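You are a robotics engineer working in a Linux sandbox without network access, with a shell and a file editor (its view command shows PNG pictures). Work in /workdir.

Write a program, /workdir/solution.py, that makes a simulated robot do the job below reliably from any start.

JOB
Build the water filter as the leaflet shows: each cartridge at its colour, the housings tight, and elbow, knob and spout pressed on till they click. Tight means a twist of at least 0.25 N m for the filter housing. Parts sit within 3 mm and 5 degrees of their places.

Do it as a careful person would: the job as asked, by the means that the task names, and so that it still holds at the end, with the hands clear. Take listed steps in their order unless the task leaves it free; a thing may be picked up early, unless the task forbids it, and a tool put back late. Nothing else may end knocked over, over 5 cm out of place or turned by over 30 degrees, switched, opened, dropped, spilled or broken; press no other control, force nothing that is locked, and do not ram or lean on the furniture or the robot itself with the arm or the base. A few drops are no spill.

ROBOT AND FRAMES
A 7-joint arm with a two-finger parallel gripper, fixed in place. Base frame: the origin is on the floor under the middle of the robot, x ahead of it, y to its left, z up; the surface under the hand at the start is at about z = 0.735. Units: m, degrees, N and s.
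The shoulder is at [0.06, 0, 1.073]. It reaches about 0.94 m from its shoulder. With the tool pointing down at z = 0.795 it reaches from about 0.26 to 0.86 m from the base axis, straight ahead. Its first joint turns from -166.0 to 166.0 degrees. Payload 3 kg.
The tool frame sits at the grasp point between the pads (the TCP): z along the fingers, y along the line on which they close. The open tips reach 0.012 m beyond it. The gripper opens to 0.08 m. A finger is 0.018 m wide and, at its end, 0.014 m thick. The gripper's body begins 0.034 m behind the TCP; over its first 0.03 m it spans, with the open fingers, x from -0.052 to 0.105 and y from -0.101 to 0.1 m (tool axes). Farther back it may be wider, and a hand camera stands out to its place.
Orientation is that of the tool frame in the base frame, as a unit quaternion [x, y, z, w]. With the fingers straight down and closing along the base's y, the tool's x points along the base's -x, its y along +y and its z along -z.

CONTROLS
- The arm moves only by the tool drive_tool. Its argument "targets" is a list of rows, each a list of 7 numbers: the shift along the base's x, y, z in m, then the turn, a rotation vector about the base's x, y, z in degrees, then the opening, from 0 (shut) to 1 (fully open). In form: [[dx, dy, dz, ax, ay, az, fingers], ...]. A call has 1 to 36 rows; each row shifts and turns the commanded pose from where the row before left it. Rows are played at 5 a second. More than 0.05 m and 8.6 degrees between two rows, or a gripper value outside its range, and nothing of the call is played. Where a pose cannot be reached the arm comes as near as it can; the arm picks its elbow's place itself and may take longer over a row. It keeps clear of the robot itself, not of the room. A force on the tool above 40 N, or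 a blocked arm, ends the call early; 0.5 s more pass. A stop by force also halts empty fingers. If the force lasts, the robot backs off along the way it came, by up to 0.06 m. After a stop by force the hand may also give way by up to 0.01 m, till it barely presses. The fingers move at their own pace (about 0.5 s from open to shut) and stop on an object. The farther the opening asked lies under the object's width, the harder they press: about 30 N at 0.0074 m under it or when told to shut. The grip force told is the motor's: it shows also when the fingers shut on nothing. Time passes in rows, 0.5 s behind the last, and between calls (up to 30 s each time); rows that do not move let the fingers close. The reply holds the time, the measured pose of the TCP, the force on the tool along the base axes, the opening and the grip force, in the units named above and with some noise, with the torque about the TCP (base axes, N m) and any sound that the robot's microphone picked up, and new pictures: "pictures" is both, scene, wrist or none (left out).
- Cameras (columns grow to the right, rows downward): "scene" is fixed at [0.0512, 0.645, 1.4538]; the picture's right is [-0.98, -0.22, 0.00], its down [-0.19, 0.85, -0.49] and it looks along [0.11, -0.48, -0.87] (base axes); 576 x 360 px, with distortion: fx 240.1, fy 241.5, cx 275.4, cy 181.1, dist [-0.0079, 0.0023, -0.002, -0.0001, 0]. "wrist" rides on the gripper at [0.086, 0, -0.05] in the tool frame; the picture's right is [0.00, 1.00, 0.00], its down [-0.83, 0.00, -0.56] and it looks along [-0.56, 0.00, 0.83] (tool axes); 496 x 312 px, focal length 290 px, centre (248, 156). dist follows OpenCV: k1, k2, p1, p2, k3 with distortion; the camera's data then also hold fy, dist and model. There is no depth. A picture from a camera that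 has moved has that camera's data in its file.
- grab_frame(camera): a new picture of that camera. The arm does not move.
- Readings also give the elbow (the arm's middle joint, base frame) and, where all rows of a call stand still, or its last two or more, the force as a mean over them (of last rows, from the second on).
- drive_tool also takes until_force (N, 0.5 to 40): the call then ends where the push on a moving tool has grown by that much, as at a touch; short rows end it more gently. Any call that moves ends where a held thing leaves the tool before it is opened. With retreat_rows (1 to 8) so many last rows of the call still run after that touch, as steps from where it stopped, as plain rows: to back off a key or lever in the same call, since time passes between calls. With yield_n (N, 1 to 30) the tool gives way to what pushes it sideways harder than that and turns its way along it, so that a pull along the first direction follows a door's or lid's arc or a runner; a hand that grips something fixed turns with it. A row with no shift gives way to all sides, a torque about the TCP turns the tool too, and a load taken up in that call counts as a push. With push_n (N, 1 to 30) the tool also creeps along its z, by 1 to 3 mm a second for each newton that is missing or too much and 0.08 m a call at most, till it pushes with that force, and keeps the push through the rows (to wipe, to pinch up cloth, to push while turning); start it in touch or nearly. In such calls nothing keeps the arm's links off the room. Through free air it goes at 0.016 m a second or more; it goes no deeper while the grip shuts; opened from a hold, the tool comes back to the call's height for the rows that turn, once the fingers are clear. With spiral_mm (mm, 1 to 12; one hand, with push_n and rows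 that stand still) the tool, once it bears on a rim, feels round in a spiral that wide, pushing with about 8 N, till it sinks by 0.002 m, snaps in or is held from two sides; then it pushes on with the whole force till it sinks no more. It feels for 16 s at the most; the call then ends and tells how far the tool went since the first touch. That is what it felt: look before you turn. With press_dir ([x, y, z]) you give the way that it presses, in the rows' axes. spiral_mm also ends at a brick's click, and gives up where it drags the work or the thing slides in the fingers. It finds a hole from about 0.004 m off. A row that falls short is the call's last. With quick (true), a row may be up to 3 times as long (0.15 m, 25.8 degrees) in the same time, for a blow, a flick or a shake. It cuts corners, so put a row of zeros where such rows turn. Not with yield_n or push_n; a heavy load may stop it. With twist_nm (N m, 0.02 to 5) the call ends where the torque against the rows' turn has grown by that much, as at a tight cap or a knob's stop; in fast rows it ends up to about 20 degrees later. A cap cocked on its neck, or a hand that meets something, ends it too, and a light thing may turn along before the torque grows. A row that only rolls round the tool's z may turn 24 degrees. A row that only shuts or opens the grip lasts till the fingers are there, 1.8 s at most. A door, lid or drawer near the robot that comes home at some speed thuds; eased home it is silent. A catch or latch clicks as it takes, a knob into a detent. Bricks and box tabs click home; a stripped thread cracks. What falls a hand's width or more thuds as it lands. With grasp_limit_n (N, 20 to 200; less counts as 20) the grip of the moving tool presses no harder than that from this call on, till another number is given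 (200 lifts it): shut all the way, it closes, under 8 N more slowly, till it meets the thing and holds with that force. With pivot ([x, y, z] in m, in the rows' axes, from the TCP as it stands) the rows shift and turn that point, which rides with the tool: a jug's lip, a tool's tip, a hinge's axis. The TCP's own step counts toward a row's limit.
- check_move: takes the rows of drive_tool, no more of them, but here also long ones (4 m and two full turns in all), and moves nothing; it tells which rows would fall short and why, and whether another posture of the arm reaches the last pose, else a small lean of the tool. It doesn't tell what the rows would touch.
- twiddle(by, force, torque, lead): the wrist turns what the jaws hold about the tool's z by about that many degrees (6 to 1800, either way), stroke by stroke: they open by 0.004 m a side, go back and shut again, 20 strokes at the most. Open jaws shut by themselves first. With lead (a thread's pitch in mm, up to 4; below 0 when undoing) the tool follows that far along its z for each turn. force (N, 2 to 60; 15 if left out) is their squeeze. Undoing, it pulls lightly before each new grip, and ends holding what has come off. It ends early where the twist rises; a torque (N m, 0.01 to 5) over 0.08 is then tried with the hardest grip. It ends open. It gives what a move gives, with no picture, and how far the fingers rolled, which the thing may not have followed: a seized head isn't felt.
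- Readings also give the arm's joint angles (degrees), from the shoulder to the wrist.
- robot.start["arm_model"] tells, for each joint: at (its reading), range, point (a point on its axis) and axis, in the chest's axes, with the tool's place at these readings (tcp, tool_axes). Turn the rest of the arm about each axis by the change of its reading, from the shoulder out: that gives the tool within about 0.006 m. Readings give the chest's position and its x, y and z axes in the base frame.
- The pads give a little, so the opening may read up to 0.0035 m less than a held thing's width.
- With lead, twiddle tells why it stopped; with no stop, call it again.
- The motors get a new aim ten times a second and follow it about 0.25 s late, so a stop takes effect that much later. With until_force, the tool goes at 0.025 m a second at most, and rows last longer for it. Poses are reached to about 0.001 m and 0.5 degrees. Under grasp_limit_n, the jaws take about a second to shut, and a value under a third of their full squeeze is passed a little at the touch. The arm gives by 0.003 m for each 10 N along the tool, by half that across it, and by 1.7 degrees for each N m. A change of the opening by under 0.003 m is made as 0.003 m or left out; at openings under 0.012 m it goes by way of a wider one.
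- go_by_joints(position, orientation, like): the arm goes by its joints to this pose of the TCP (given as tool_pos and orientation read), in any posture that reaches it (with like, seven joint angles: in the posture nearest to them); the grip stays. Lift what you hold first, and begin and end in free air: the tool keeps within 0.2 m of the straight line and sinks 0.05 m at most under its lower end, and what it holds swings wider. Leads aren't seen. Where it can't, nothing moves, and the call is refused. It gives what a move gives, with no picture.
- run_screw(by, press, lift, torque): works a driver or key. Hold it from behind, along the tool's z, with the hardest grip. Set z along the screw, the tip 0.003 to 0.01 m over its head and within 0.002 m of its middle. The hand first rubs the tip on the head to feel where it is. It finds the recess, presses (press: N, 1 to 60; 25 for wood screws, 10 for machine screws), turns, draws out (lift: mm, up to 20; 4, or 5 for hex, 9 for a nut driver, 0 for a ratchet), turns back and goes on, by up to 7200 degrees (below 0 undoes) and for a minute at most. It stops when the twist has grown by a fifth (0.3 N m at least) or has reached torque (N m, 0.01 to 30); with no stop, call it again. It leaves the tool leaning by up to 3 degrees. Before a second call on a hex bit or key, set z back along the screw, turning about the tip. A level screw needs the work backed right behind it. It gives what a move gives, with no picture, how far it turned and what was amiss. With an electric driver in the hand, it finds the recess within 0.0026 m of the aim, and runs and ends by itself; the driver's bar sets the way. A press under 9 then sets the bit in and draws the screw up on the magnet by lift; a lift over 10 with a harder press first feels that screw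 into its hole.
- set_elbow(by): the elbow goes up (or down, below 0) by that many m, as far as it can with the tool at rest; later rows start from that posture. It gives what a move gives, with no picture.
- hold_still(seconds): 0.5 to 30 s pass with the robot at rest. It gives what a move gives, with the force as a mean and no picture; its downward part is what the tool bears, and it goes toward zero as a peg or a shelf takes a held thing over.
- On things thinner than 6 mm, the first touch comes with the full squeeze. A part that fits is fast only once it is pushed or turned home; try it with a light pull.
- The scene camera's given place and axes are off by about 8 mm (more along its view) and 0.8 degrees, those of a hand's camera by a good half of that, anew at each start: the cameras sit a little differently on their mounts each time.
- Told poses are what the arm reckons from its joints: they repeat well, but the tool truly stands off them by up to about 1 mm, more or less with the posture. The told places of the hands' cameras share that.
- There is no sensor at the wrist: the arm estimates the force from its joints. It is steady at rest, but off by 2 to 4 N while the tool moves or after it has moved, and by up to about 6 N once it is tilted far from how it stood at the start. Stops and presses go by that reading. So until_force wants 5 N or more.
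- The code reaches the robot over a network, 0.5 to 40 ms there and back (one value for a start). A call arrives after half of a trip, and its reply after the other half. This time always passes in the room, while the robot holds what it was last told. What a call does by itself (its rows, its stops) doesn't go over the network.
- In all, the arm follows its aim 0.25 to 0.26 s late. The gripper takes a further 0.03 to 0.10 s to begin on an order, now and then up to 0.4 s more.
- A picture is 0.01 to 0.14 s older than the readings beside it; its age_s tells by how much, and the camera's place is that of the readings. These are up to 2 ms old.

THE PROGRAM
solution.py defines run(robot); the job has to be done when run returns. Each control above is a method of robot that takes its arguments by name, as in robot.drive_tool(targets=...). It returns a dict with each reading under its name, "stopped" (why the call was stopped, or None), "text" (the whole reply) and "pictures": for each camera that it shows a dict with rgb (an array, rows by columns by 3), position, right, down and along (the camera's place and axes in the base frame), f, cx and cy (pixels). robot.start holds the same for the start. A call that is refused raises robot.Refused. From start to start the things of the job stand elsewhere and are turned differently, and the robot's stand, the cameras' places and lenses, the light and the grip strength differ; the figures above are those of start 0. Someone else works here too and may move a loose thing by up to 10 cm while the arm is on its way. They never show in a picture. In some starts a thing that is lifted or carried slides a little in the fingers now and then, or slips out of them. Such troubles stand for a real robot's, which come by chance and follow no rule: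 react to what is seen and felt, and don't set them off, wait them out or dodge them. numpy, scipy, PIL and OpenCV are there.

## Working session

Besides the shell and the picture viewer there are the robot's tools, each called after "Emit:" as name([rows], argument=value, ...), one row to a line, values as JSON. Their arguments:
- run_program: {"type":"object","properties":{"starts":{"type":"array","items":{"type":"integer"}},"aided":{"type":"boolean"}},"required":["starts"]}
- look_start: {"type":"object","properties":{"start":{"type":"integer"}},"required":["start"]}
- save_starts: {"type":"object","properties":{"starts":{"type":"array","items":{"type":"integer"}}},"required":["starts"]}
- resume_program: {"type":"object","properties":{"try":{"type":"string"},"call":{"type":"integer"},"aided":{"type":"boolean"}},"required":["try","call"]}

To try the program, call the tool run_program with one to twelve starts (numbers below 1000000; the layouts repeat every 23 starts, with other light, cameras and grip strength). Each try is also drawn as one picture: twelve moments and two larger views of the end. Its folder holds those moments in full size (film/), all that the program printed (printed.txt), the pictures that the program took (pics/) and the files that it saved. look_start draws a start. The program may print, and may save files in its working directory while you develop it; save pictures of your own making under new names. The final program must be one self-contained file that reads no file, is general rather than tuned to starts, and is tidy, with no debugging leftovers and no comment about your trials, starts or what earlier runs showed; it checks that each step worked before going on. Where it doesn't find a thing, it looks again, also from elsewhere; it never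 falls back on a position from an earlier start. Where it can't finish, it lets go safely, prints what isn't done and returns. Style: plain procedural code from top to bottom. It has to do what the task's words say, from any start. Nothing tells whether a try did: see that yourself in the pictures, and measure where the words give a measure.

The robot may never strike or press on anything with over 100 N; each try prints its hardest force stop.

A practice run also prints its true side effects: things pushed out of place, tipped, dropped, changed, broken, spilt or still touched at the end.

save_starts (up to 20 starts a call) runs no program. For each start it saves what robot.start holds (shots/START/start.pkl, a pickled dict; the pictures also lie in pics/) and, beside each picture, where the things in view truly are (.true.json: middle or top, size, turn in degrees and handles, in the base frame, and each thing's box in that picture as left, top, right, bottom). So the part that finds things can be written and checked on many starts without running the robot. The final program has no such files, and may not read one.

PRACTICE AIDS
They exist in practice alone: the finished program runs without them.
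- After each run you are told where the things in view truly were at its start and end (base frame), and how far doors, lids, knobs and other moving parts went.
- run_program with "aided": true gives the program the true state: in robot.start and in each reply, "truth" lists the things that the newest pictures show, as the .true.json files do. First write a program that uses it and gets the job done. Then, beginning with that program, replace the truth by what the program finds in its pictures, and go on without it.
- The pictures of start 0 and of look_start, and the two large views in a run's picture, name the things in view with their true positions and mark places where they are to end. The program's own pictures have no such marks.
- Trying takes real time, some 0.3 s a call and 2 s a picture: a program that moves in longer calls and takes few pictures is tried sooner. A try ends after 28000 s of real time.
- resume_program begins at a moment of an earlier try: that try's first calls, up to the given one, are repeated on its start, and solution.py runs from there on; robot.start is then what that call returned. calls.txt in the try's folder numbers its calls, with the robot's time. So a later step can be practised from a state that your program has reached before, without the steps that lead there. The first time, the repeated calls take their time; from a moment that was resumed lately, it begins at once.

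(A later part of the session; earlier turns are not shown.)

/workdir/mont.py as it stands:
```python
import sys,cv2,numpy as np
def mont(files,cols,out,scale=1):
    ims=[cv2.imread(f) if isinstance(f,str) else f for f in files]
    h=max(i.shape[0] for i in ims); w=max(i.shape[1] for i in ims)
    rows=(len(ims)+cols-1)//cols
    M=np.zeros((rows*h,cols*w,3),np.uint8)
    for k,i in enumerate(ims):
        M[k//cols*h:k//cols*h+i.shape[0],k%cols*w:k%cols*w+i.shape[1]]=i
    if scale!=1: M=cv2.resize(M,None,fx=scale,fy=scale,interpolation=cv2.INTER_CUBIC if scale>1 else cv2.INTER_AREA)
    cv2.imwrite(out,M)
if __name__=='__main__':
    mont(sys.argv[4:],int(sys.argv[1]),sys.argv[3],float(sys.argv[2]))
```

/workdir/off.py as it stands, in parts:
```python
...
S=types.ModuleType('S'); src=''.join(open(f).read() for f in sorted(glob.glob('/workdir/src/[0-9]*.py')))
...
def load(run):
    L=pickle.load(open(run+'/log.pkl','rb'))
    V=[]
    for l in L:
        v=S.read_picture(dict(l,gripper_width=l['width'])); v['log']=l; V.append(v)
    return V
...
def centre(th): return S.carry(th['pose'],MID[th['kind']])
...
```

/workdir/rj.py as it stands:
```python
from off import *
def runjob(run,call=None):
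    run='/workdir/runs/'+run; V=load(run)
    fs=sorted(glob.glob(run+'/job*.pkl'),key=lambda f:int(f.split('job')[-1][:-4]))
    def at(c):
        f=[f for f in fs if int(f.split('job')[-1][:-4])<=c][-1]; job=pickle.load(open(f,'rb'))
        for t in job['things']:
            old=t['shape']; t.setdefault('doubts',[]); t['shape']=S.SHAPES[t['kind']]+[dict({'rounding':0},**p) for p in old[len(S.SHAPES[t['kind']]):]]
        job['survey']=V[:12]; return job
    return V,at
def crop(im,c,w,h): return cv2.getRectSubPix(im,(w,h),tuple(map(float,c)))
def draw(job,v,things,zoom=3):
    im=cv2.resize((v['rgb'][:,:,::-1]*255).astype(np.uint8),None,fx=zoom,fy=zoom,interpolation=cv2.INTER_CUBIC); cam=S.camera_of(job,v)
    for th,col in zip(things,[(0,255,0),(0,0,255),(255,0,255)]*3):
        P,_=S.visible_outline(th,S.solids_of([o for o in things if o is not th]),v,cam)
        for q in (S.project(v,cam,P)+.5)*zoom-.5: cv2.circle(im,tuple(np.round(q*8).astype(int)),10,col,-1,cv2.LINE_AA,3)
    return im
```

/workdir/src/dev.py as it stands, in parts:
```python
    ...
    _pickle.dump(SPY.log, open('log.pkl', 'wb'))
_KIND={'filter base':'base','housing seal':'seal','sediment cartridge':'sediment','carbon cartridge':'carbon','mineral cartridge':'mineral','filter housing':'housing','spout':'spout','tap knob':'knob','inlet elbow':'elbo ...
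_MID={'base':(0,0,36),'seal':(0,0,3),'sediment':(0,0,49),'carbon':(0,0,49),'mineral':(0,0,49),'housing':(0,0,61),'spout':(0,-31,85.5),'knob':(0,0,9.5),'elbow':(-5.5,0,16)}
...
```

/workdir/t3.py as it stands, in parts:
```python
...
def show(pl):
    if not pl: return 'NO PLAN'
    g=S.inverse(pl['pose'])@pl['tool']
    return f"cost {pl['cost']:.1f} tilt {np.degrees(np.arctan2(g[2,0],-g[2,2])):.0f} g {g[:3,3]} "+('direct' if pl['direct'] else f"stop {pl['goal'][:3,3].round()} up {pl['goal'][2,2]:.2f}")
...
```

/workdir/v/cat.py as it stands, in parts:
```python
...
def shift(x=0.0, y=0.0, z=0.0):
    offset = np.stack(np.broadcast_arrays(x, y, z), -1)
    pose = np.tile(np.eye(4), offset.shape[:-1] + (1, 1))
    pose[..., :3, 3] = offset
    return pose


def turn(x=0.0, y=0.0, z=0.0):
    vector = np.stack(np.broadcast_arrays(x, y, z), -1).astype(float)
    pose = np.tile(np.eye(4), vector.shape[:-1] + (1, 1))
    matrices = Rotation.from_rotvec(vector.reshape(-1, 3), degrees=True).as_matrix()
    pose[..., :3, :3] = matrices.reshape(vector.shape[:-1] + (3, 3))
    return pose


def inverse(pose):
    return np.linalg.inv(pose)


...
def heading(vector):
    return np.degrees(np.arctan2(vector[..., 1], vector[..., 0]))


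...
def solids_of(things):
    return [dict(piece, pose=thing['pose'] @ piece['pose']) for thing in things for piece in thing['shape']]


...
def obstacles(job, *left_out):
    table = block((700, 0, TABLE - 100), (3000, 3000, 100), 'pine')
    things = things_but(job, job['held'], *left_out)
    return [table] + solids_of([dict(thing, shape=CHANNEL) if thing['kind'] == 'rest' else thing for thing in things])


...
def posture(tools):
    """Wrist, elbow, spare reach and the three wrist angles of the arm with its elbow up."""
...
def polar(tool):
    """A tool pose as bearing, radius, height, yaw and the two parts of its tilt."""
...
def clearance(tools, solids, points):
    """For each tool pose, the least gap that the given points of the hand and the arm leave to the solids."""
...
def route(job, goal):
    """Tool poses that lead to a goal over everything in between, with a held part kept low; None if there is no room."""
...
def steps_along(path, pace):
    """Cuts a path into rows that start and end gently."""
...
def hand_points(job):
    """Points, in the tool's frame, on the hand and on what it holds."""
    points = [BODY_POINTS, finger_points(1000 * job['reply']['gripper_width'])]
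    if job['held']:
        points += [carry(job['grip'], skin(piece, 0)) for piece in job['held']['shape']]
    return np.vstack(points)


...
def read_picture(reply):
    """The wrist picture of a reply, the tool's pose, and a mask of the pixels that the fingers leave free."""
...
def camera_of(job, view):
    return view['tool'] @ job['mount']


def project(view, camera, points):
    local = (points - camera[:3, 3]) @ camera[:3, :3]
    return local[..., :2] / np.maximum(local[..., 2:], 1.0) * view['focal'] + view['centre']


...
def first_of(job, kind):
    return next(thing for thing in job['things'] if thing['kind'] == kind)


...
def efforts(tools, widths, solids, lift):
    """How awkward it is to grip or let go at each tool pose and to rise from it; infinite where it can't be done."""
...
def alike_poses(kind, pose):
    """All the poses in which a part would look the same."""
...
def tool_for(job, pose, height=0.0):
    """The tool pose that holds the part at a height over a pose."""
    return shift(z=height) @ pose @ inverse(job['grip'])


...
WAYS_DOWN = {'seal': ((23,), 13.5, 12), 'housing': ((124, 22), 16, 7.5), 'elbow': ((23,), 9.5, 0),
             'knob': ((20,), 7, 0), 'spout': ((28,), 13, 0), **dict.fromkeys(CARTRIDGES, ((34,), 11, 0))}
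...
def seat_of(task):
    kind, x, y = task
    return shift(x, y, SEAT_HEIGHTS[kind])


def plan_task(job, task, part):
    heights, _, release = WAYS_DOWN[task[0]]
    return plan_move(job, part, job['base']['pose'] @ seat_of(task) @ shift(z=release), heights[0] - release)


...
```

```bash
cd /workdir && for s in 14 16 19 17 21 20 1 3 4 5 9 10; do d=runs/033_start$s; echo $s $(stat -c '%y' $d/solution.py $d/trace.txt $d/film.png | cut -c12-19) $(ls -lt --time-style=full-iso $d/job*.pkl | tail -1 | awk '{print $7}' | cut -c1-8) $(ls -lt --time-style=full-iso $d/job*.pkl | head -1 | awk '{print $7}' | cut -c1-8); done; ls -la --time-style=full-iso runs/033_start20 | head -40; ls runs/033_start20/pics | tail -3; ps aux | head -30
```

```text
14 11:53:56 12:11:28 00:00:00 11:56:52 12:11:01
16 11:53:04 12:11:53 00:00:00 11:55:36 12:11:26
19 11:53:30 12:14:03 00:00:00 11:56:28 12:13:42
17 11:53:05 12:11:28 00:00:00 11:55:41 12:10:57
21 11:53:04 12:12:04 00:00:00 11:55:30 12:11:36
20 11:53:52 12:10:43 00:00:00 11:56:50 12:08:42
1 11:53:05 12:12:24 00:00:00 11:55:42 12:12:03
3 11:53:56 12:12:29 00:00:00 11:56:51 12:12:06
4 11:53:29 12:12:01 00:00:00 11:56:23 12:11:35
5 11:53:30 12:13:28 00:00:00 11:56:29 12:13:26
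9 11:53:31 12:13:04 00:00:00 11:56:34 12:12:42
10 11:53:57 12:18:13 00:00:00 11:56:45 12:17:47
total 2424
drwxr-xr-x  4 agent agent    4096 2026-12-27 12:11:26.915003072 +0000 .
drwxr-xr-x 91 agent agent    4096 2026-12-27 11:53:57.646952911 +0000 ..
-rw-r--r--  1 agent agent   13083 1970-01-01 00:00:00.000000000 +0000 calls.txt
drwxr-xr-x  2 agent agent    4096 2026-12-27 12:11:23.191002894 +0000 film
-rw-r--r--  1 agent agent 2004516 1970-01-01 00:00:00.000000000 +0000 film.png
-rw-r--r--  1 agent agent    4739 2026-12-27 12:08:58.978202763 +0000 held.pkl
-rw-r--r--  1 agent agent   12866 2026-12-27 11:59:15.442968103 +0000 job101.pkl
-rw-r--r--  1 agent agent   12765 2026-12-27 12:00:00.198970243 +0000 job127.pkl
-rw-r--r--  1 agent agent   12820 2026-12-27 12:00:34.461867246 +0000 job149.pkl
-rw-r--r--  1 agent agent   12516 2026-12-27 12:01:38.849536821 +0000 job191.pkl
-rw-r--r--  1 agent agent   12279 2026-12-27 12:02:27.167101730 +0000 job217.pkl
-rw-r--r--  1 agent agent   12042 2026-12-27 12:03:10.602979346 +0000 job242.pkl
-rw-r--r--  1 agent agent   11783 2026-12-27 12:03:47.251154204 +0000 job267.pkl
-rw-r--r--  1 agent agent   12033 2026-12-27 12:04:07.821867627 +0000 job289.pkl
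-rw-r--r--  1 agent agent   12665 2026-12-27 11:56:50.069775417 +0000 job31.pkl
-rw-r--r--  1 agent agent   11872 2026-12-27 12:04:24.857045051 +0000 job312.pkl
-rw-r--r--  1 agent agent   12215 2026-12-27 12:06:18.471006669 +0000 job389.pkl
-rw-r--r--  1 agent agent   12270 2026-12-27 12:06:38.145314896 +0000 job412.pkl
-rw-r--r--  1 agent agent   12552 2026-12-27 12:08:23.992956981 +0000 job483.pkl
-rw-r--r--  1 agent agent   12607 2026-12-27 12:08:42.984728071 +0000 job505.pkl
-rw-r--r--  1 agent agent   12914 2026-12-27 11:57:27.845485157 +0000 job53.pkl
-rw-r--r--  1 agent agent   12811 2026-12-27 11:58:38.063623830 +0000 job79.pkl
-rw-r--r--  1 agent agent    8197 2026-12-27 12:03:34.678980497 +0000 out.txt
drwxr-xr-x  2 agent agent   12288 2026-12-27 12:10:43.178253333 +0000 pics
-rw-r--r--  1 agent agent       0 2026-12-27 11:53:52.360410759 +0000 printed.txt
-rw-r--r--  1 agent agent   91890 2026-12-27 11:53:52.006952641 +0000 solution.py
-rw-r--r--  1 agent agent   80837 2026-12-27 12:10:43.183000982 +0000 trace.txt
624_wrist.png
626_wrist.json
626_wrist.png
USER       PID %CPU %MEM    VSZ   RSS TTY      STAT START   TIME COMMAND
root         1  0.4  0.3  66268 14128 ?        S<Ll 05:00   1:51 /process_api --firecracker-init --addr 0.0.0.0:2024 --max-ws-buffer-size 32768 --block-local-connections --log-vsock-port 5002 --control-vsock-port 5001 --listen-vsock-port 2024 --tcp-readiness-only --auth-required
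root         2  0.0  0.0      0     0 ?        S    05:00   0:00 [kthreadd]
root         3  0.0  0.0      0     0 ?        S    05:00   0:00 [pool_workqueue_release]
root         4  0.0  0.0      0     0 ?        I<   05:00   0:00 [kworker/R-rcu_gp]
root         5  0.0  0.0      0     0 ?        I<   05:00   0:00 [kworker/R-sync_wq]
root         6  0.0  0.0      0     0 ?        I<   05:00   0:00 [kworker/R-kvfree_rcu_reclaim]
root         7  0.0  0.0      0     0 ?        I<   05:00   0:00 [kworker/R-slub_flushwq]
root         8  0.0  0.0      0     0 ?        I<   05:00   0:00 [kworker/R-netns]
root        10  0.0  0.0      0     0 ?        I<   05:00   0:00 [kworker/0:0H-kblockd]
root        13  0.0  0.0      0     0 ?        I<   05:00   0:00 [kworker/R-mm_percpu_wq]
root        14  0.0  0.0      0     0 ?        S    05:00   0:00 [ksoftirqd/0]
root        15  0.0  0.0      0     0 ?        I    05:00   0:03 [rcu_preempt]
root        16  0.0  0.0      0     0 ?        S    05:00   0:00 [rcu_exp_par_gp_kthread_worker/0]
root        17  0.0  0.0      0     0 ?        S    05:00   0:00 [rcu_exp_gp_kthread_worker]
root        18  0.0  0.0      0     0 ?        S    05:00   0:00 [migration/0]
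root        19  0.0  0.0      0     0 ?        I<   05:00   0:00 [kworker/R-vmap_drain]
root        20  0.0  0.0      0     0 ?        I<   05:00   0:00 [kworker/R-vmap_drain_helpers]
root        21  0.0  0.0      0     0 ?        S    05:00   0:00 [cpuhp/0]
root        22  0.0  0.0      0     0 ?        S    05:00   0:00 [cpuhp/1]
root        23  0.0  0.0      0     0 ?        S    05:00   0:00 [migration/1]
root        24  0.0  0.0      0     0 ?        S    05:00   0:00 [ksoftirqd/1]
root        26  0.0  0.0      0     0 ?        I<   05:00   0:00 [kworker/1:0H-kblockd]
root        27  0.0  0.0      0     0 ?        S    05:00   0:00 [kdevtmpfs]
root        28  0.0  0.0      0     0 ?        I<   05:00   0:00 [kworker/R-inet_frag_wq]
root        29  0.0  0.0      0     0 ?        I    05:00   0:00 [rcu_tasks_kthread]
root        30  0.0  0.0      0     0 ?        I    05:00   0:00 [rcu_tasks_rude_kthread]
root        31  0.0  0.0      0     0 ?        I<   05:00   0:00 [kworker/R-cgroup_pidlist_destroy]
root        32  0.0  0.0      0     0 ?        S    05:00   0:00 [kauditd]
root        33  0.0  0.0      0     0 ?        S<   05:00   0:00 [pr/ttyS0]
```

```bash
cd /workdir && grep -n -B3 -A12 'bumped' runs/033_start19/out.txt | cut -c1-250; sed -n '736,750p' runs/033_start19/trace.txt | cut -c1-260; echo; grep -n -B4 -A8 'bad grip' runs/033_start4/out.txt | cut -c1-250;  sed -n '298,310p' runs/033_start4/trace.txt | cut -c1-260; cat see.py
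```

```text
262-   still_there 0.84 0.42 [ 0.32 -0.04  0.  ]
263-   gripped 26.0 26.8
264-   [call 745 drive_tool stopped: stopped in row 13: the force on the tool passed its limit at 55 N (the readings are from after the stop); the commanded pose is now the measured one] [0.8123, 0.2856, 0.8865] [5.9, 52.6, 17.7, 74.1, 8.0, 38.1, -77
265:!! travel: bumped 745 stopped in row 13: the force on the tool passed its limit at 55 N (the
266-!! line_up: not got there knob 746
267-!! insert failed knob 746
268-   lower 19.7 [-0.36 -0.09] [1.1, -1.4, -0.4] 
269-   measure_grip [0.71 0.88] gain 0.12 [0.16 0.02 0.03] [ 0.    0.01 -0.  ] ERR [-0.4  0.   0.8] tilt 0/1
270-   stub 1.0 [0.06 0.1  0.  ]
271-   lower 10.1 [0.17 0.13] [0.6, -1.0, -0.9] stopped in row 9: the force on the tool changed by as much as was asked; the commanded pose now lies on the row's line, as far along as the tool got
272-   [call 754 drive_tool stopped: stopped in row 3: it sank and bears again, or is held from two sides; the commanded pose is now the measured one] [0.813, 0.2953, 0.7984] [7.0, 66.8, 18.4, 59.9, 8.9, 45.1, -75.0]
273-!! spiral knob 754 [-0.05 -0.15  1.25]
274-   [call 755 heard snap]
275-   lower -0.1 [-0.28 -0.17] [-0.1, -0.6, 0.3] stopped in row 14: the force on the tool changed by as much as was asked; the commanded pose now lies on the row's line, as far along as the tool got
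276-   base_seen 0.79 [0.   0.16 0.2 ] [ 0.    0.   -0.19]
277-   inspect [0.87 0.87 0.43] 0.31 [-0.05  0.02 -0.14] [-0.14 -0.27  0.  ]
736 15r d[ 5.2 17.7 -1.1] a[ -4.   -4.5 -74.8] o48  -> p[729.4 230.6 846.6] q[ 40  47 -25  87  17  50  84] f[0.7, -0.2, -0.7] w48.4 g0.0  
737 1r d[0. 0. 0.] a[0. 0. 0.] o48 {'pictures': 'wrist'} -> p[729.4 230.4 846.7] q[ 40  47 -25  87  16  50  84] f[0.7, -0.2, -0.7] w48.4 g0.1  
738 1r d[0. 0. 0.] a[0. 0. 0.] o48  -> p[729.3 230.5 845.6] q[ 40  47 -25  87  17  50  84] f[0.7, -0.5, -0.6] w48.4 g0.0  
739 32r d[  5.8 -17.9 -50.2] a[ 33.7 -23.  166.7] o48  -> p[735.6 213.1 796.1] q[ -5  52  22  88  12  42 -99] f[1.3, 0.5, -0.2] w48.4 g0.2  
740 1r d[0. 0. 0.] a[0. 0. 0.] o48 {'pictures': 'wrist'} -> p[735.4 212.7 795.8] q[ -5  52  22  88  12  42 -99] f[1.4, 0.8, -0.3] w48.4 g0.2  
741 9r d[ -0.2  -0.3 -32.2] a[-0.2  0.  -0.1] o48 {'until_force': 7.0} -> p[735.6 213.6 762.9] q[ -4  56  21  86  12  41 -99] f[1.8, 1.2, -0.1] w48.4 g0.0  
742 1r d[0. 0. 0.] a[0. 0. 0.] o27  -> p[735.6 213.6 763. ] q[ -4  56  21  86  12  41 -99] f[1.7, 1.2, -0.3] w27.3 g0.1  
743 1r d[0. 0. 0.] a[0. 0. 0.] o0  -> p[735.3 213.3 762.9] q[ -4  56  21  86  12  41 -99] f[0.7, 1.1, -0.5] w26.0 g26.8  
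744 4r d[ 0.  0. 32.] a[0. 0. 0.] o0 {'until_force': 9} -> p[735.1 212.9 795.8] q[ -4  52  22  88  12  43 -98] f[0.7, -0.5, -2.1] w26.0 g26.7  
745 13r d[77.8 82.2 31.4] a[  0.1  -0.2 -16.3] o0  -> p[812.3 285.6 886.5] q[  6  53  18  74   8  38 -77] f[0.4, -0.6, 4.9] w26.0 g26.9 stopped in row 13: the force on the tool passed its limit at 55 N (the 
746 3r d[ 0.  0. 25.] a[0. 0. 0.] o0 {'until_force': 15} -> p[810.7 284.8 909.9] q[  6  50  18  74   8  41 -76] f[0.1, -1.4, -1.1] w26.0 g27.4  
747 3r d[ 0.  0. 25.] a[0. 0. 0.] o0 {'until_force': 15} -> p[811.  284.7 935. ] q[  5  48  18  74   8  43 -76] f[1.2, -0.6, -0.4] w26.0 g26.8  
748 7r d[   1.7   10.2 -108.5] a[ 2.3  8.5 -1.9] o0  -> p[812.5 294.9 826.6] q[  7  64  18  62   9  47 -74] f[1.9, 0.5, -1.0] w26.0 g26.7  
749 1r d[0. 0. 0.] a[0. 0. 0.] o0 {'pictures': 'wrist'} -> p[812.4 294.9 826.7] q[  7  64  18  62   9  47 -74] f[2.0, 0.6, -1.1] w26.0 g26.5  
750 2r d[ 0.4  0.2 -9.7] a[0.  0.  0.2] o0 {'until_force': 7.0} -> p[812.8 295.1 816.8] q[  7  65  18  60   9  48 -75] f[1.1, -1.4, -0.4] w26.0 g27.2  

108-   find_again housing 60 [0.41, 0.55] moved [-0.44  0.95  0.21]
109-[298 p99] ('housing', -90.0, 0) at [538.  73. 796.] err [0.33 0.03 0.1 ] yaw 0.5 cost 0.2 tilt 10 h 103 yaw 0 direct
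110-   still_there 0.89 0.3 [ 0.38 -0.12 -0.  ]
111-   gripped 53.3 39.6
112:!! pick_up: bad grip housing 305 53.3 stopped in row 4: the held thing left the tool; the commanded pose is now the measured one
113-!! dropped housing 306
114-   find_again base 60 [0.11, 0.47] moved [-0.1  -0.24  0.  ]
115-   find_again housing 60 [0.39, 0.54] moved [-3.09  0.87  0.37]
116-[320 p106] ('housing', -90.0, 0) at [537.  76. 796.] err [0.08 0.04 0.37] yaw 65.0 cost 0.3 tilt 10 h 103 yaw 0 direct
117-   still_there 0.87 0.29 [ 0.04  0.09 -0.  ]
118-   gripped 53.1 40.3
119-   lower 123.8 [-0.09 -1.37] [0.4, -1.6, -1.4] 
120-   measure_grip [0.91 0.93] gain 0.0 [-0.41 -0.07 -0.42] [-0.01 -0.2  -0.  ] ERR [0.5 0.4 0.7] tilt 1/0
298 1r d[0. 0. 0.] a[0. 0. 0.] o74 {'pictures': 'wrist'} -> p[505.8 -12.4 910.3] q[  -9   -2    4  149   39   32 -107] f[-0.7, -2.0, 2.1] w73.5 g0.1  
299 1r d[0. 0. 0.] a[0. 0. 0.] o74  -> p[505.8 -12.4 910.3] q[  -9   -2    4  149   39   32 -107] f[-0.7, -1.8, 2.0] w73.5 g0.1  
300 13r d[ 32.5  85.4 -22.6] a[-22.4  27.6 -57.7] o74  -> p[538.4  72.8 887.6] q[  1  11   7 133  -2  46   2] f[-1.2, -1.6, 1.2] w73.5 g0.0  
301 1r d[0. 0. 0.] a[0. 0. 0.] o74 {'pictures': 'wrist'} -> p[538.4  72.9 888. ] q[  1  11   7 133  -2  46   2] f[-1.2, -1.5, 0.9] w73.5 g0.0  
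302 13r d[ -0.    0.2 -49.5] a[-0.1 -0.   0.2] o74 {'until_force': 7.0} -> p[538.4  73.5 838.6] q[  2  17   7 133  -3  40   3] f[-1.1, -1.2, 1.1] w73.5 g0.2  
303 1r d[0. 0. 0.] a[0. 0. 0.] o53  -> p[538.5  73.4 838.7] q[  2  17   7 133  -3  40   3] f[-1.3, -1.5, 0.8] w53.6 g15.9  
304 1r d[0. 0. 0.] a[0. 0. 0.] o0  -> p[538.5  73.4 838.6] q[  2  17   7 133  -3  40   3] f[-1.3, -1.7, 0.9] w53.3 g39.6  
305 4r d[ 0.  0. 32.] a[0. 0. 0.] o0 {'until_force': 9} -> p[539.5  75.2 874.6] q[  1  12   7 133  -2  44   2] f[-0.8, 0.9, 5.2] w0.0 g32.1 stopped in row 4: the held thing left the tool; the commanded pose is  
306 10r d[ -1.1  -2.1 -36.5] a[-0.5  0.4 -0.3] o0 {'until_force': 7.0} -> p[539.9  74.9 874.3] q[  1  12   7 133  -2  44   2] f[0.7, -1.7, 1.6] w0.0 g32.0 stopped in row 3: the force on the tool changed by as much as was aske 
307 1r d[0. 0. 0.] a[0. 0. 0.] o74  -> p[539.7  75.  874.1] q[  2  13   7 133  -2  44   2] f[0.2, -1.1, 0.1] w73.9 g0.1  
308 2r d[ 0.  -0.1 18. ] a[0. 0. 0.] o74  -> p[539.7  74.6 892.6] q[  1  10   7 133  -2  46   2] f[-1.2, -0.9, -1.0] w73.9 g0.0  
309 10r d[ 46.5 252.2  78.5] a[  5.  -14.5  24. ] o74  -> p[585.8 327.2 971.7] q[ 15  17  18 114  -7  44   5] f[0.2, -1.9, 0.5] w73.9 g0.0  
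310 1r d[0. 0. 0.] a[0. 0. 0.] o74 {'pictures': 'wrist'} -> p[585.7 326.9 971.4] q[ 15  17  18 114  -7  44   5] f[0.5, -2.0, 0.0] w73.9 g0.0  
# see.py RUN cols scale idx...  (pictures by log index, rotated so fingers are on top)
import sys,pickle,cv2,numpy as np
from mont import mont
L=pickle.load(open('runs/'+sys.argv[1]+'/log.pkl','rb')); ims=[]
for k in map(int,sys.argv[4:]):
    im=np.ascontiguousarray(np.asarray(L[k]['pictures']['wrist']['rgb'])[:,:,::-1]); cv2.putText(im,f"{k} c{L[k]['call']}",(5,15),0,.5,(0,0,255),1); ims.append(im)
mont(ims,int(sys.argv[2]),'v/a.png',float(sys.argv[3]))
```

```bash
cd /workdir && python3 see.py 033_start5 3 1 168 169 170 174 175 176 && cp v/a.png v/b.png && python3 see.py 033_start10 3 1 176 177 178 200 201 202
```

```text
(no output)
```

View /workdir/v/b.png

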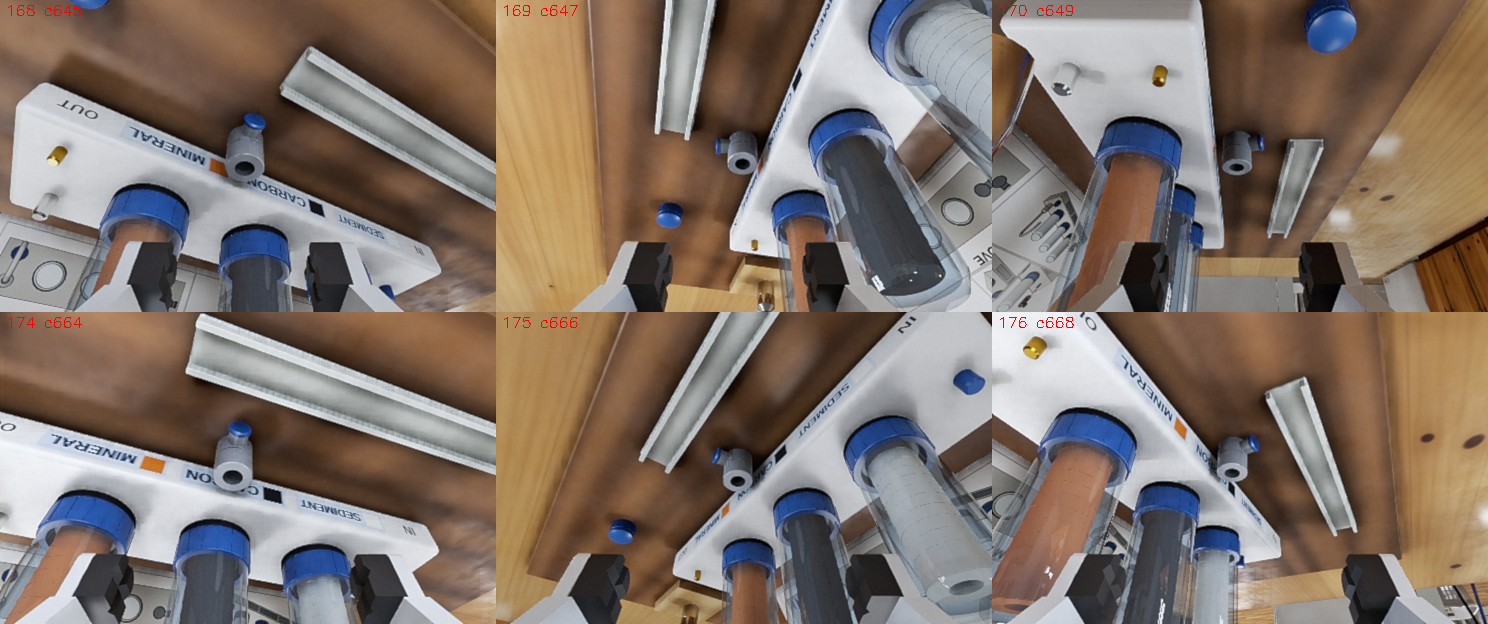

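View /workdir/v/a.png

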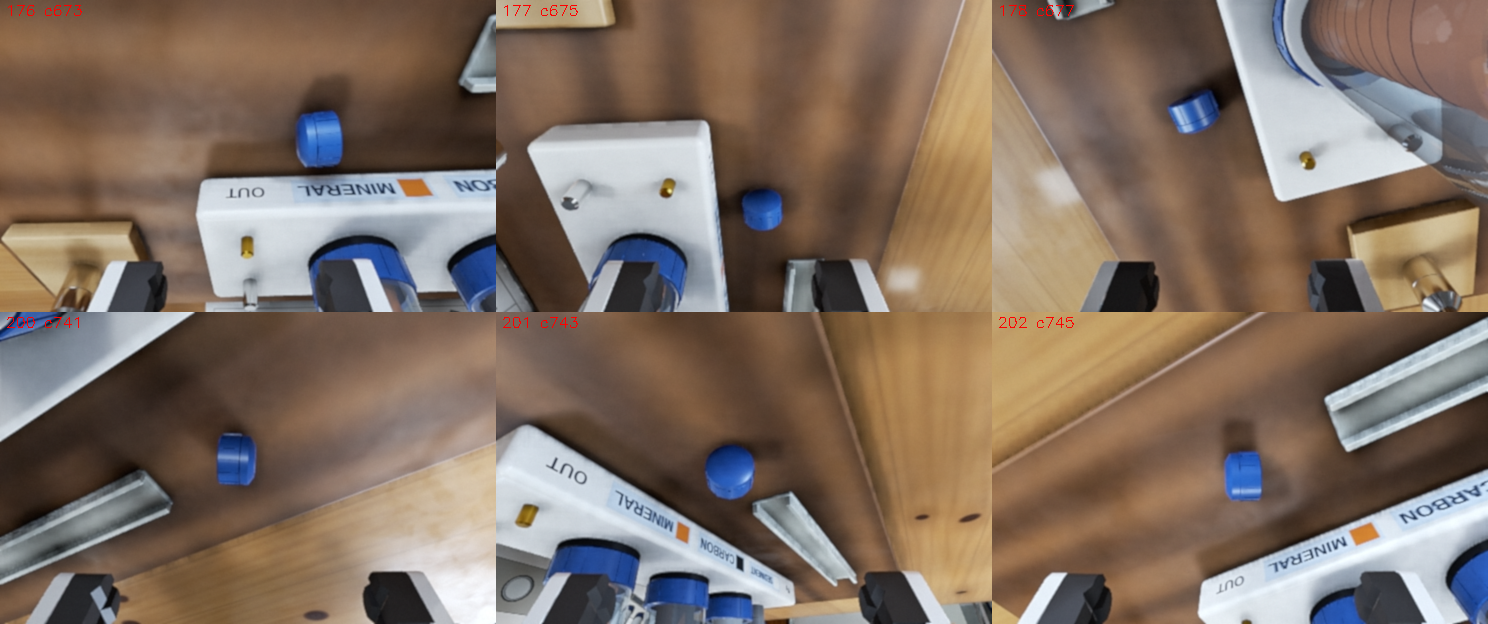

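```bash
cd /workdir && cat t3.py; sed -n '255,263p' runs/033_start19/out.txt | cut -c1-200; sed -n '745,755p' runs/033_start10/trace.txt | cut -c1-200; ls runs/033_start19/pics | tail -30 | head -4; grep -n '^74[0-9]' runs/033_start19/calls.txt
```

```text
from rj import *
def show(pl):
    if not pl: return 'NO PLAN'
    g=S.inverse(pl['pose'])@pl['tool']
    return f"cost {pl['cost']:.1f} tilt {np.degrees(np.arctan2(g[2,0],-g[2,2])):.0f} g {g[:3,3]} "+('direct' if pl['direct'] else f"stop {pl['goal'][:3,3].round()} up {pl['goal'][2,2]:.2f}")
def near(job,p): return min(job['things'],key=lambda t:np.linalg.norm(S.middle_of(t)-p))
def push(job,part):
    t0=time.time(); p=S.plan_push(job,part)
    if p is None: return print('  no push')
    print('  push',p[0][:3,3],'->',p[1][:3,3],'z axis',p[0][:3,2],'part',S.middle_of(part),round(time.time()-t0,1))
if __name__=='__main__':
    V,at=runjob('029_start13'); job=at(267); part=near(job,(502,498,766))
    print(show(S.plan_task(job,('sediment',-90,0),part))); push(job,part)
    V,at=runjob('029_start11'); job=at(438); part=near(job,(767,417,798))
    print(show(S.plan_task(job,('seal',90,0),part))); push(job,part)
    other=[t for t in job['things'] if t['kind']=='seal' and t is not part][0]
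    print(S.middle_of(other),[ (t['centre'],t['tilt']) for v in V[139:142] for t in v['log']['truth'] if 'housing seal' in t['name']][:3])
    views=V[139:142]
    th=S.search(dict(job,things=S.things_but(job,other)),views,'seal',S.middle_of(part),100); print(S.middle_of(th),S.angle_between(th['pose'][:3,2],S.UP),th['score'])
    other['pose']=th['pose']; print(show(S.plan_task(job,('seal',0,0),other))); push(job,other)
    V,at=runjob('030_start10'); job=at(954); part=S.first_of(job,'spout'); job['survey']=runjob('029_start10')[0][:12]
    t0=time.time(); print(show(S.plan_task(job,('spout',157,24),part)),time.time()-t0); push(job,part)
   lower 1.3 [-0.13  0.28] [0.3, 0.5, 0.2] stopped in row 15: the force on the tool changed by as much as was asked; the commanded pose now lies on the row's line, as far along as the tool got
   [call 725 heard snap]
   lower -0.0 [-0.2   0.15] [0.1, 0.4, 1.7] stopped in row 14: the force on the tool changed by as much as was asked; the commanded pose now lies on the row's line, as far along as the tool got
   base_seen 0.83 [ 0.18 -0.09  0.12] [0.   0.   0.02]
   inspect [0.86 0.86 0.53] 0.19 [-0.27  0.17 -0.05] [ 0.27  0.14 -0.01]
   find_again knob 60 [0.43, 0.59] moved [ 0.1  -0.05  0.33]
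[737 p194] ('knob', 157, -27) at [735. 213. 757.] err [-0.72  0.68  0.93] yaw 46.2 cost 3.6 tilt -25 h 16 yaw 0 direct
   still_there 0.84 0.42 [ 0.32 -0.04  0.  ]
   gripped 26.0 26.8
745 1r d[0. 0. 0.] a[0. 0. 0.] o80 {'pictures': 'wrist'} -> p[558.9 311.6 853. ] q[-19  43  54 113 -43  52  42] f[-0.1, -0.3, 0.0] w79.9 g0.1  
746 1r d[0. 0. 0.] a[0. 0. 0.] o48  -> p[558.9 311.6 853. ] q[-19  43  54 113 -43  52  42] f[0.0, -0.2, 0.0] w47.9 g0.0  
747 19r d[  9.3  -1.7 -43.1] a[ 29.   38.8 -82.3] o48  -> p[568.4 309.8 809.7] q[-33  58  56 118  -5  28  85] f[-2.9, -2.1, -0.8] w47.9 g0.0  
748 1r d[0. 0. 0.] a[0. 0. 0.] o48 {'pictures': 'wrist'} -> p[568.2 310.  809.7] q[-33  58  56 118  -5  28  85] f[-2.8, -2.3, -0.8] w47.9 g0.1  
749 12r d[ -0.2   0.1 -45.9] a[-0.3  0.  -0.2] o48 {'until_force': 7.0} -> p[568.  310.4 764.4] q[-30  62  52 116  -6  26  83] f[-2.3, -0.9, 0.2] w47.9 g0.0  
750 1r d[0. 0. 0.] a[0. 0. 0.] o27  -> p[568.  310.5 764.3] q[-30  62  52 116  -6  26  83] f[-2.3, -0.9, 0.1] w27.2 g0.1  
751 1r d[0. 0. 0.] a[0. 0. 0.] o0  -> p[568.  310.5 764.3] q[-30  62  52 116  -6  26  83] f[-2.3, -0.9, 0.1] w25.5 g34.8  
752 4r d[ 0.  0. 32.] a[0. 0. 0.] o0 {'until_force': 9} -> p[567.7 310.1 796.3] q[-32  59  55 118  -6  28  85] f[-1.4, -1.1, -2.8] w25.5 g34.3  
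753 3r d[ 0.  0. 25.] a[0. 0. 0.] o0 {'until_force': 15} -> p[568.  310.2 821.1] q[-34  57  57 119  -4  29  86] f[-2.8, -1.2, -2.7] w25.5 g35.1  
754 3r d[ 0.  0. 25.] a[0. 0. 0.] o0 {'until_force': 15} -> p[567.8 310.2 845.8] q[-35  54  60 120  -3  31  87] f[-2.4, -2.0, -3.4] w25.5 g35.2  
755 3r d[ 0.  0. 25.] a[0. 0. 0.] o0 {'until_force': 15} -> p[567.8 310.8 870.4] q[-37  52  62 121  -3  32  88] f[-2.4, -1.8, -2.1] w25.5 g34.5  
796_wrist.json
796_wrist.png
798_wrist.json
798_wrist.png
740:740 1642.4 s drive_tool
741:741 1644.7 s drive_tool
742:742 1645.6 s drive_tool
743:743 1646.5 s drive_tool
744:744 1648.3 s drive_tool
745:745 1651.5 s drive_tool
746:746 1653.0 s drive_tool
747:747 1654.5 s drive_tool
748:748 1656.4 s drive_tool
749:749 1657.1 s drive_tool
```

```bash
cd /workdir && cat > t8.py <<'E'
from t3 import *
def held_job(run,call,task,lift=32):
    V,at=runjob(run); job=at(call); part=S.first_of(job,task[0]); pl=S.plan_task(job,task,part); print(show(pl))
    job.update(held=part,grip=S.inverse(pl['tool'])@pl['pose'],width=pl['width'],reply={'gripper_width':pl['width']/1000},aim=S.shift(z=lift)@pl['tool'])
    part['pose']=job['aim']@job['grip']
    heights,_,release=S.WAYS_DOWN[task[0]]
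    goals=S.alike_poses(task[0],job['base']['pose']@S.seat_of(task))[:48]
    costs=S.efforts(S.tool_for(job,goals,release),job['width'],S.obstacles(job),heights[0]-release)
    return job,S.tool_for(job,goals[np.argmin(costs)],heights[0]+S.PEEK),V
if __name__=='__main__':
    job,goal,V=held_job('033_start19',737,('knob',157,-27))
    path=S.route(job,goal); steps=S.steps_along(path,24); P=job['aim'].copy()
    pts=S.hand_points(job)
    for k,(m,r) in enumerate(steps):
        p=P[:3,3]+m; P=S.turn(*r)@P; P[:3,3]=p
        o={t['kind']:round(float(S.clearance(P[None],S.solids_of([t]),pts)[0])) for t in job['things'] if t is not job['held']}
        print(k+1,p,{a:b for a,b in o.items() if b<50})
    sp=S.first_of(job,'spout'); print(centre(sp),S.heading(sp['pose'][:3,0]),[ (l['log']['call'],t['centre'],t['yaw'],t['tilt']) for l in V[190:] for t in l['log']['truth'] if t['name']=='spout'])
    job,goal,V=held_job('033_start10',745,('knob',157,-27))
    print(S.polar(job['aim']),S.polar(goal),S.posture(job['aim'])['roll'],S.posture(goal)['roll']); print(S.route(job,goal) is None)
E
python3 t8.py
```

```text
cost 3.6 tilt -25 g [ 0.   0.  16.5] direct
1 [736.78 214.08 810.85] {'board': 48, 'spout': 32}
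2 [738.77 215.95 830.75] {'spout': 29}
3 [741.26 218.3  855.62] {'spout': 27}
4 [743.74 220.66 880.49] {'spout': 29}
5 [752.88 229.5  900.39] {'spout': 30}
6 [761.66 238.24 915.31] {'spout': 33}
7 [780.87 258.2  915.93] {'spout': 20}
8 [796.   274.79 915.93] {'base': 46, 'spout': 12}
9 [798.21 277.29 896.51] {'base': 42, 'spout': -2}
10 [800.58 279.97 871.64] {'base': 39, 'spout': -3}
11 [802.93 282.67 846.77] {'base': 24, 'spout': -1}
12 [805.6  285.74 828.08] {'base': 18, 'spout': 2}
13 [812.94 294.35 828.08] {'base': 12, 'spout': -4}
[913.25 239.59 844.32] -88.6893548031686 [(731, [0.908, 0.24, 0.844], -90.0, 7), (733, [0.908, 0.24, 0.844], -90.0, 7), (735, [0.908, 0.24, 0.844], -90.0, 7), (737, [0.908, 0.24, 0.844], -90.0, 7), (740, [0.908, 0.24, 0.844], -90.0, 7), (749, [0.917, 0.222, 0.846], -72.0, 6), (751, [0.918, 0.22, 0.846], -69.0, 7), (759, [0.915, 0.221, 0.844], -66.0, 6), (761, [0.915, 0.221, 0.844], -66.0, 6), (763, [0.915, 0.221, 0.844], -66.0, 6), (765, [0.915, 0.221, 0.844], -66.0, 6), (767, [0.915, 0.221, 0.844], -66.0, 6), (770, [0.915, 0.221, 0.844], -66.0, 6), (776, [0.826, 0.307, 0.894], -45.0, 0), (778, [0.827, 0.307, 0.884], -45.0, 0), (785, [0.827, 0.307, 0.867], -45.0, 0), (787, [0.827, 0.307, 0.867], -45.0, 0)]
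cost 4.8 tilt -35 g [-0.   0.  16.5] direct
[  31.39  595.17  795.81 -103.4    41.76   -9.95] [ 30.11 701.62 829.61  60.89  30.56 -17.02] 42.75053560117942 -109.4845709901383
True
```

```bash
cd /workdir && for d in runs/0{1[7-9],2,3}*; do [ -f $d/trace.txt ] && x=$(grep 'held thing left' $d/trace.txt | awk '{print $1}' | tr '\n' ' ') && [ -n "$x" ] && echo $d $x $(grep '!! dropped' $d/out.txt | cut -c12- | tr '\n' ';'); done; ls runs | cut -c1-3 | uniq -c | tail -18 | tr '\n' ' '; grep -h 'held thing left' runs/03[23]*/trace.txt | cut -c1-230
```

```text
runs/022_start0 148 seal 39;seal 148;seal 167;
runs/022_start4 67 328 387 seal 39;seal 67;seal 110;sediment 328;housing 387;
runs/023_start3 29 53 74 88 101
runs/023_start4 48 79 92 106
runs/025_start4 67
runs/026_start0 116 163 253 400 seal 119;carbon 163;mineral 253;housing 400;
runs/026_start5 491 520 elbow 491;elbow 520;
runs/029_start11 200 225 258 282 285 286 314 353 381 397 413 429 seal 228;seal 258;seal 286;seal 314;seal 353;seal 381;seal 397;seal 413;seal 430;
runs/029_start18 109 184 379 501 seal 111;carbon 184;housing 379;housing 501;
runs/029_start6 103 304 344 seal 103;housing 304;housing 344;
runs/029_start7 116 135 151 seal 119;seal 135;
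runs/029_start8 109 127 171 seal 111;seal 127;seal 171;
runs/031_start0 154
runs/031_start12 106
runs/031_start2 155
runs/031_start3 153
runs/032_start11 234 610 664 sediment 234;elbow 610;
runs/032_start13 58
runs/032_start18 234 mineral 234;
runs/032_start20 467 634 742 housing 467;elbow 634;
runs/032_start22 337
runs/032_start8 58 187
runs/033_start10 171 663 knob 663;
runs/033_start19 208 618 674 mineral 208;elbow 618;elbow 674;
runs/033_start20 274
runs/033_start3 57
runs/033_start4 58 305 housing 306;
runs/033_start5 58 106 209 621 mineral 209;elbow 621;
     11 016       1 017       1 018       1 019       1 020       1 021       4 022       2 023       2 024       2 025       2 026       1 027       1 028       8 029       1 030      12 031      12 032      12 033 234 32r d[-283.7  401.2   75. ] a[ 1.9  2.7 88. ] o0  -> p[903.4 216.2 954.3] q[ 13  58   2  56   5  39 -14] f[2.4, -0.1, 1.5] w0.0 g25.1 stopped in row 8: the held thing left the tool; the commanded pose is  
610 34r d[ 32.8 490.2  46.8] a[ -27.7  -27.3 -123.5] o0  -> p[598.3 179.5 792.6] q[ -5  34  20 120  18  33 -91] f[1.0, -0.4, 0.2] w0.0 g24.7 stopped in row 5: the held thing left the tool; the commanded pose is  
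664 1r d[0. 0. 0.] a[0. 0. 0.] o32  -> p[570.8 118.  752.7] q[ -6  36  18 120 -26  40 -17] f[2.4, -0.8, 0.0] w31.9 g34.0 stopped in row 1: the held thing left the tool; the commanded pose is  
58 1r d[0. 0. 0.] a[0. 0. 0.] o56  -> p[622.3 513.4 802.5] q[ 48  56  -9  74  18  46 -55] f[-1.2, 2.3, -2.3] w55.9 g32.2 stopped in row 1: the held thing left the tool; the commanded pose is  
234 31r d[-131.2  507.8   76.5] a[ 0.1 -0.1 40.6] o0  -> p[722.1  96.3 861.8] q[ 8 36  0 99  0 45 -2] f[0.3, -0.7, 1.4] w0.0 g30.3 stopped in row 4: the held thing left the tool; the commanded pose is  
467 19r d[-120.7  -42.8   67. ] a[70.5 64.3 34.7] o0  -> p[240.7 483.5 868.6] q[-14  66  75 127 -41  51 -61] f[1.2, -1.8, 0.8] w0.0 g21.3 stopped in row 15: the held thing left the tool; the commanded pose is 
634 5r d[ 1.9  2.8 14.2] a[ -8.8   7.  -20.8] o0  -> p[562.6  30.5 797.8] q[-111  -58  115  120   52   63  -58] f[0.8, -0.5, 1.0] w0.0 g22.1 stopped in row 5: the held thing left the tool; the commanded pose is  
742 1r d[0. 0. 0.] a[0. 0. 0.] o32  -> p[561.3  27.9 750.9] q[-115  -56  124  125   65   48  -88] f[0.5, -0.9, 1.2] w31.8 g26.9 stopped in row 1: the held thing left the tool; the commanded pose is  
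337 1r d[0. 0. 0.] a[0. 0. 0.] o53  -> p[403.3 580.3 779.5] q[  19   71   58   81  -56   72 -145] f[-0.8, -0.5, 0.8] w52.8 g29.0 stopped in row 1: the held thing left the tool; the commanded pose is  
58 1r d[0. 0. 0.] a[0. 0. 0.] o56  -> p[708.7 -83.4 801.7] q[-46  50  39 100 -17  42 -88] f[1.2, 1.4, 0.8] w55.7 g39.1 stopped in row 1: the held thing left the tool; the commanded pose is  
187 1r d[0. 0. 0.] a[0. 0. 0.] o56  -> p[ 709.4 -253.1  799.6] q[-30  47   9  90  -6  44 -96] f[0.3, 0.9, 0.7] w55.9 g39.1 stopped in row 1: the held thing left the tool; the commanded pose is  
171 1r d[0. 0. 0.] a[0. 0. 0.] o56  -> p[641.8 407.8 803.8] q[  0  56  39  90 -22  40 -66] f[-2.2, -0.2, -0.5] w55.8 g32.7 stopped in row 1: the held thing left the tool; the commanded pose is  
663 11r d[72.9 70.8 33. ] a[ 0. -0. -6.] o0  -> p[638.5 322.1 894.5] q[-29  62  69  98 -49  61 -64] f[-1.6, -2.0, 1.0] w0.0 g26.8 stopped in row 8: the held thing left the tool; the commanded pose is  thud
208 36r d[ -4.3 420.9 150. ] a[ -63.4 -105.2  159.4] o0  -> p[804.6 -17.3 801.4] q[-1 51 -7 88 83 43 34] f[0.6, -0.4, -2.0] w0.0 g20.9 stopped in row 6: the held thing left the tool; the commanded pose is  
618 29r d[ 35.3 427.5  47.6] a[  2.4 -10.9 104.7] o0  -> p[628.7 282.6 877.8] q[ 10  46  35  88 -57  87 -35] f[1.6, -0.1, -0.6] w0.0 g19.6 stopped in row 12: the held thing left the tool; the commanded pose is 
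674 36r d[ 70.8 298.7 152.3] a[-70.2 -84.8 156.8] o0  -> p[595.7 241.7 805.8] q[ 13  31   9 120  35  29  -4] f[0.9, -0.8, -0.5] w0.0 g21.1 stopped in row 14: the held thing left the tool; the commanded pose is 
274 4r d[ 0.  0. 32.] a[0. 0. 0.] o0 {'until_force': 9} -> p[515.  537.8 813.4] q[ 24  52  32  87 -32  50 -84] f[-0.3, -3.4, 12.4] w0.0 g14.3 stopped in row 4: the held thing left the tool; the commanded pose is  
57 1r d[0. 0. 0.] a[0. 0. 0.] o56  -> p[700.4 -40.8 802.9] q[ -28   41   23  107   15   34 -100] f[-0.1, 0.6, 1.1] w55.8 g25.6 stopped in row 1: the held thing left the tool; the commanded pose is  
58 1r d[0. 0. 0.] a[0. 0. 0.] o56  -> p[629.3 442.2 801.8] q[ 24  52  13  83  10  46 -96] f[-1.0, -0.8, -0.8] w55.9 g38.0 stopped in row 1: the held thing left the tool; the commanded pose is  
305 4r d[ 0.  0. 32.] a[0. 0. 0.] o0 {'until_force': 9} -> p[539.5  75.2 874.6] q[  1  12   7 133  -2  44   2] f[-0.8, 0.9, 5.2] w0.0 g32.1 stopped in row 4: the held thing left the tool; the commanded pose is  
58 1r d[0. 0. 0.] a[0. 0. 0.] o56  -> p[578.3 495.3 801.8] q[ 32  55  23  79 -55  62 -58] f[1.5, 0.7, 0.6] w55.8 g27.1 stopped in row 1: the held thing left the tool; the commanded pose is  
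106 1r d[0. 0. 0.] a[0. 0. 0.] o56  -> p[641.3 430.9 801.6] q[ 16  55  29  82 -47  53 -78] f[1.4, 1.6, 2.1] w55.8 g27.2 stopped in row 1: the held thing left the tool; the commanded pose is  
209 24r d[-110.   316.4   75.7] a[-0.1  0.  12.7] o0  -> p[819.9  72.9 917.5] q[ -4  46  13  74 -10  56  -8] f[0.7, 1.4, 0.1] w0.0 g22.7 stopped in row 4: the held thing left the tool; the commanded pose is  
621 30r d[-43.1 467.1  46.4] a[-0.5 -7.2 98.7] o0  -> p[612.4 274.7 914. ] q[  7  50  42  80 -54 103 -26] f[0.6, 2.4, 1.4] w0.0 g23.2 stopped in row 13: the held thing left the tool; the commanded pose is thud
```

```bash
cd /workdir && cat > crops.py <<'E'
# crops.py RUN name first last size [cols]: crops round a true thing
from rj import *
import sys
run,name,a,b,size=sys.argv[1],sys.argv[2],*map(int,sys.argv[3:6])
L=pickle.load(open(f'runs/{run}/log.pkl','rb')); job=pickle.load(open(sorted(glob.glob(f'runs/{run}/job*.pkl'))[0],'rb')); ims=[]
for k in range(a,min(b,len(L))):
    l=L[k]; v=S.read_picture(dict(l,gripper_width=l['width'])); cam=S.camera_of(job,v)
    for t in l['truth']:
        if name in t['name'] and t['name'] not in('spout stand','seal rest'):
            c=np.array(t['centre'])*1000; d=np.linalg.norm(c-cam[:3,3]); q=S.project(v,cam,c)
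            if d<330 and 10<q[0]<486 and 10<q[1]<302:
                w=int(size*290/d); im=cv2.resize(crop((v['rgb'][:,:,::-1]*255).astype(np.uint8),q,w,w),(150,150),interpolation=cv2.INTER_CUBIC); im=cv2.rotate(im,cv2.ROTATE_180)
                cv2.putText(im,f"{k} t{t['tilt']}",(2,12),0,.45,(0,0,255),1); ims.append(im)
mont(ims[:40],10,'v/a.png')
E
python3 crops.py 033_start10 knob 170 262 50
```

```text
(no output)
```

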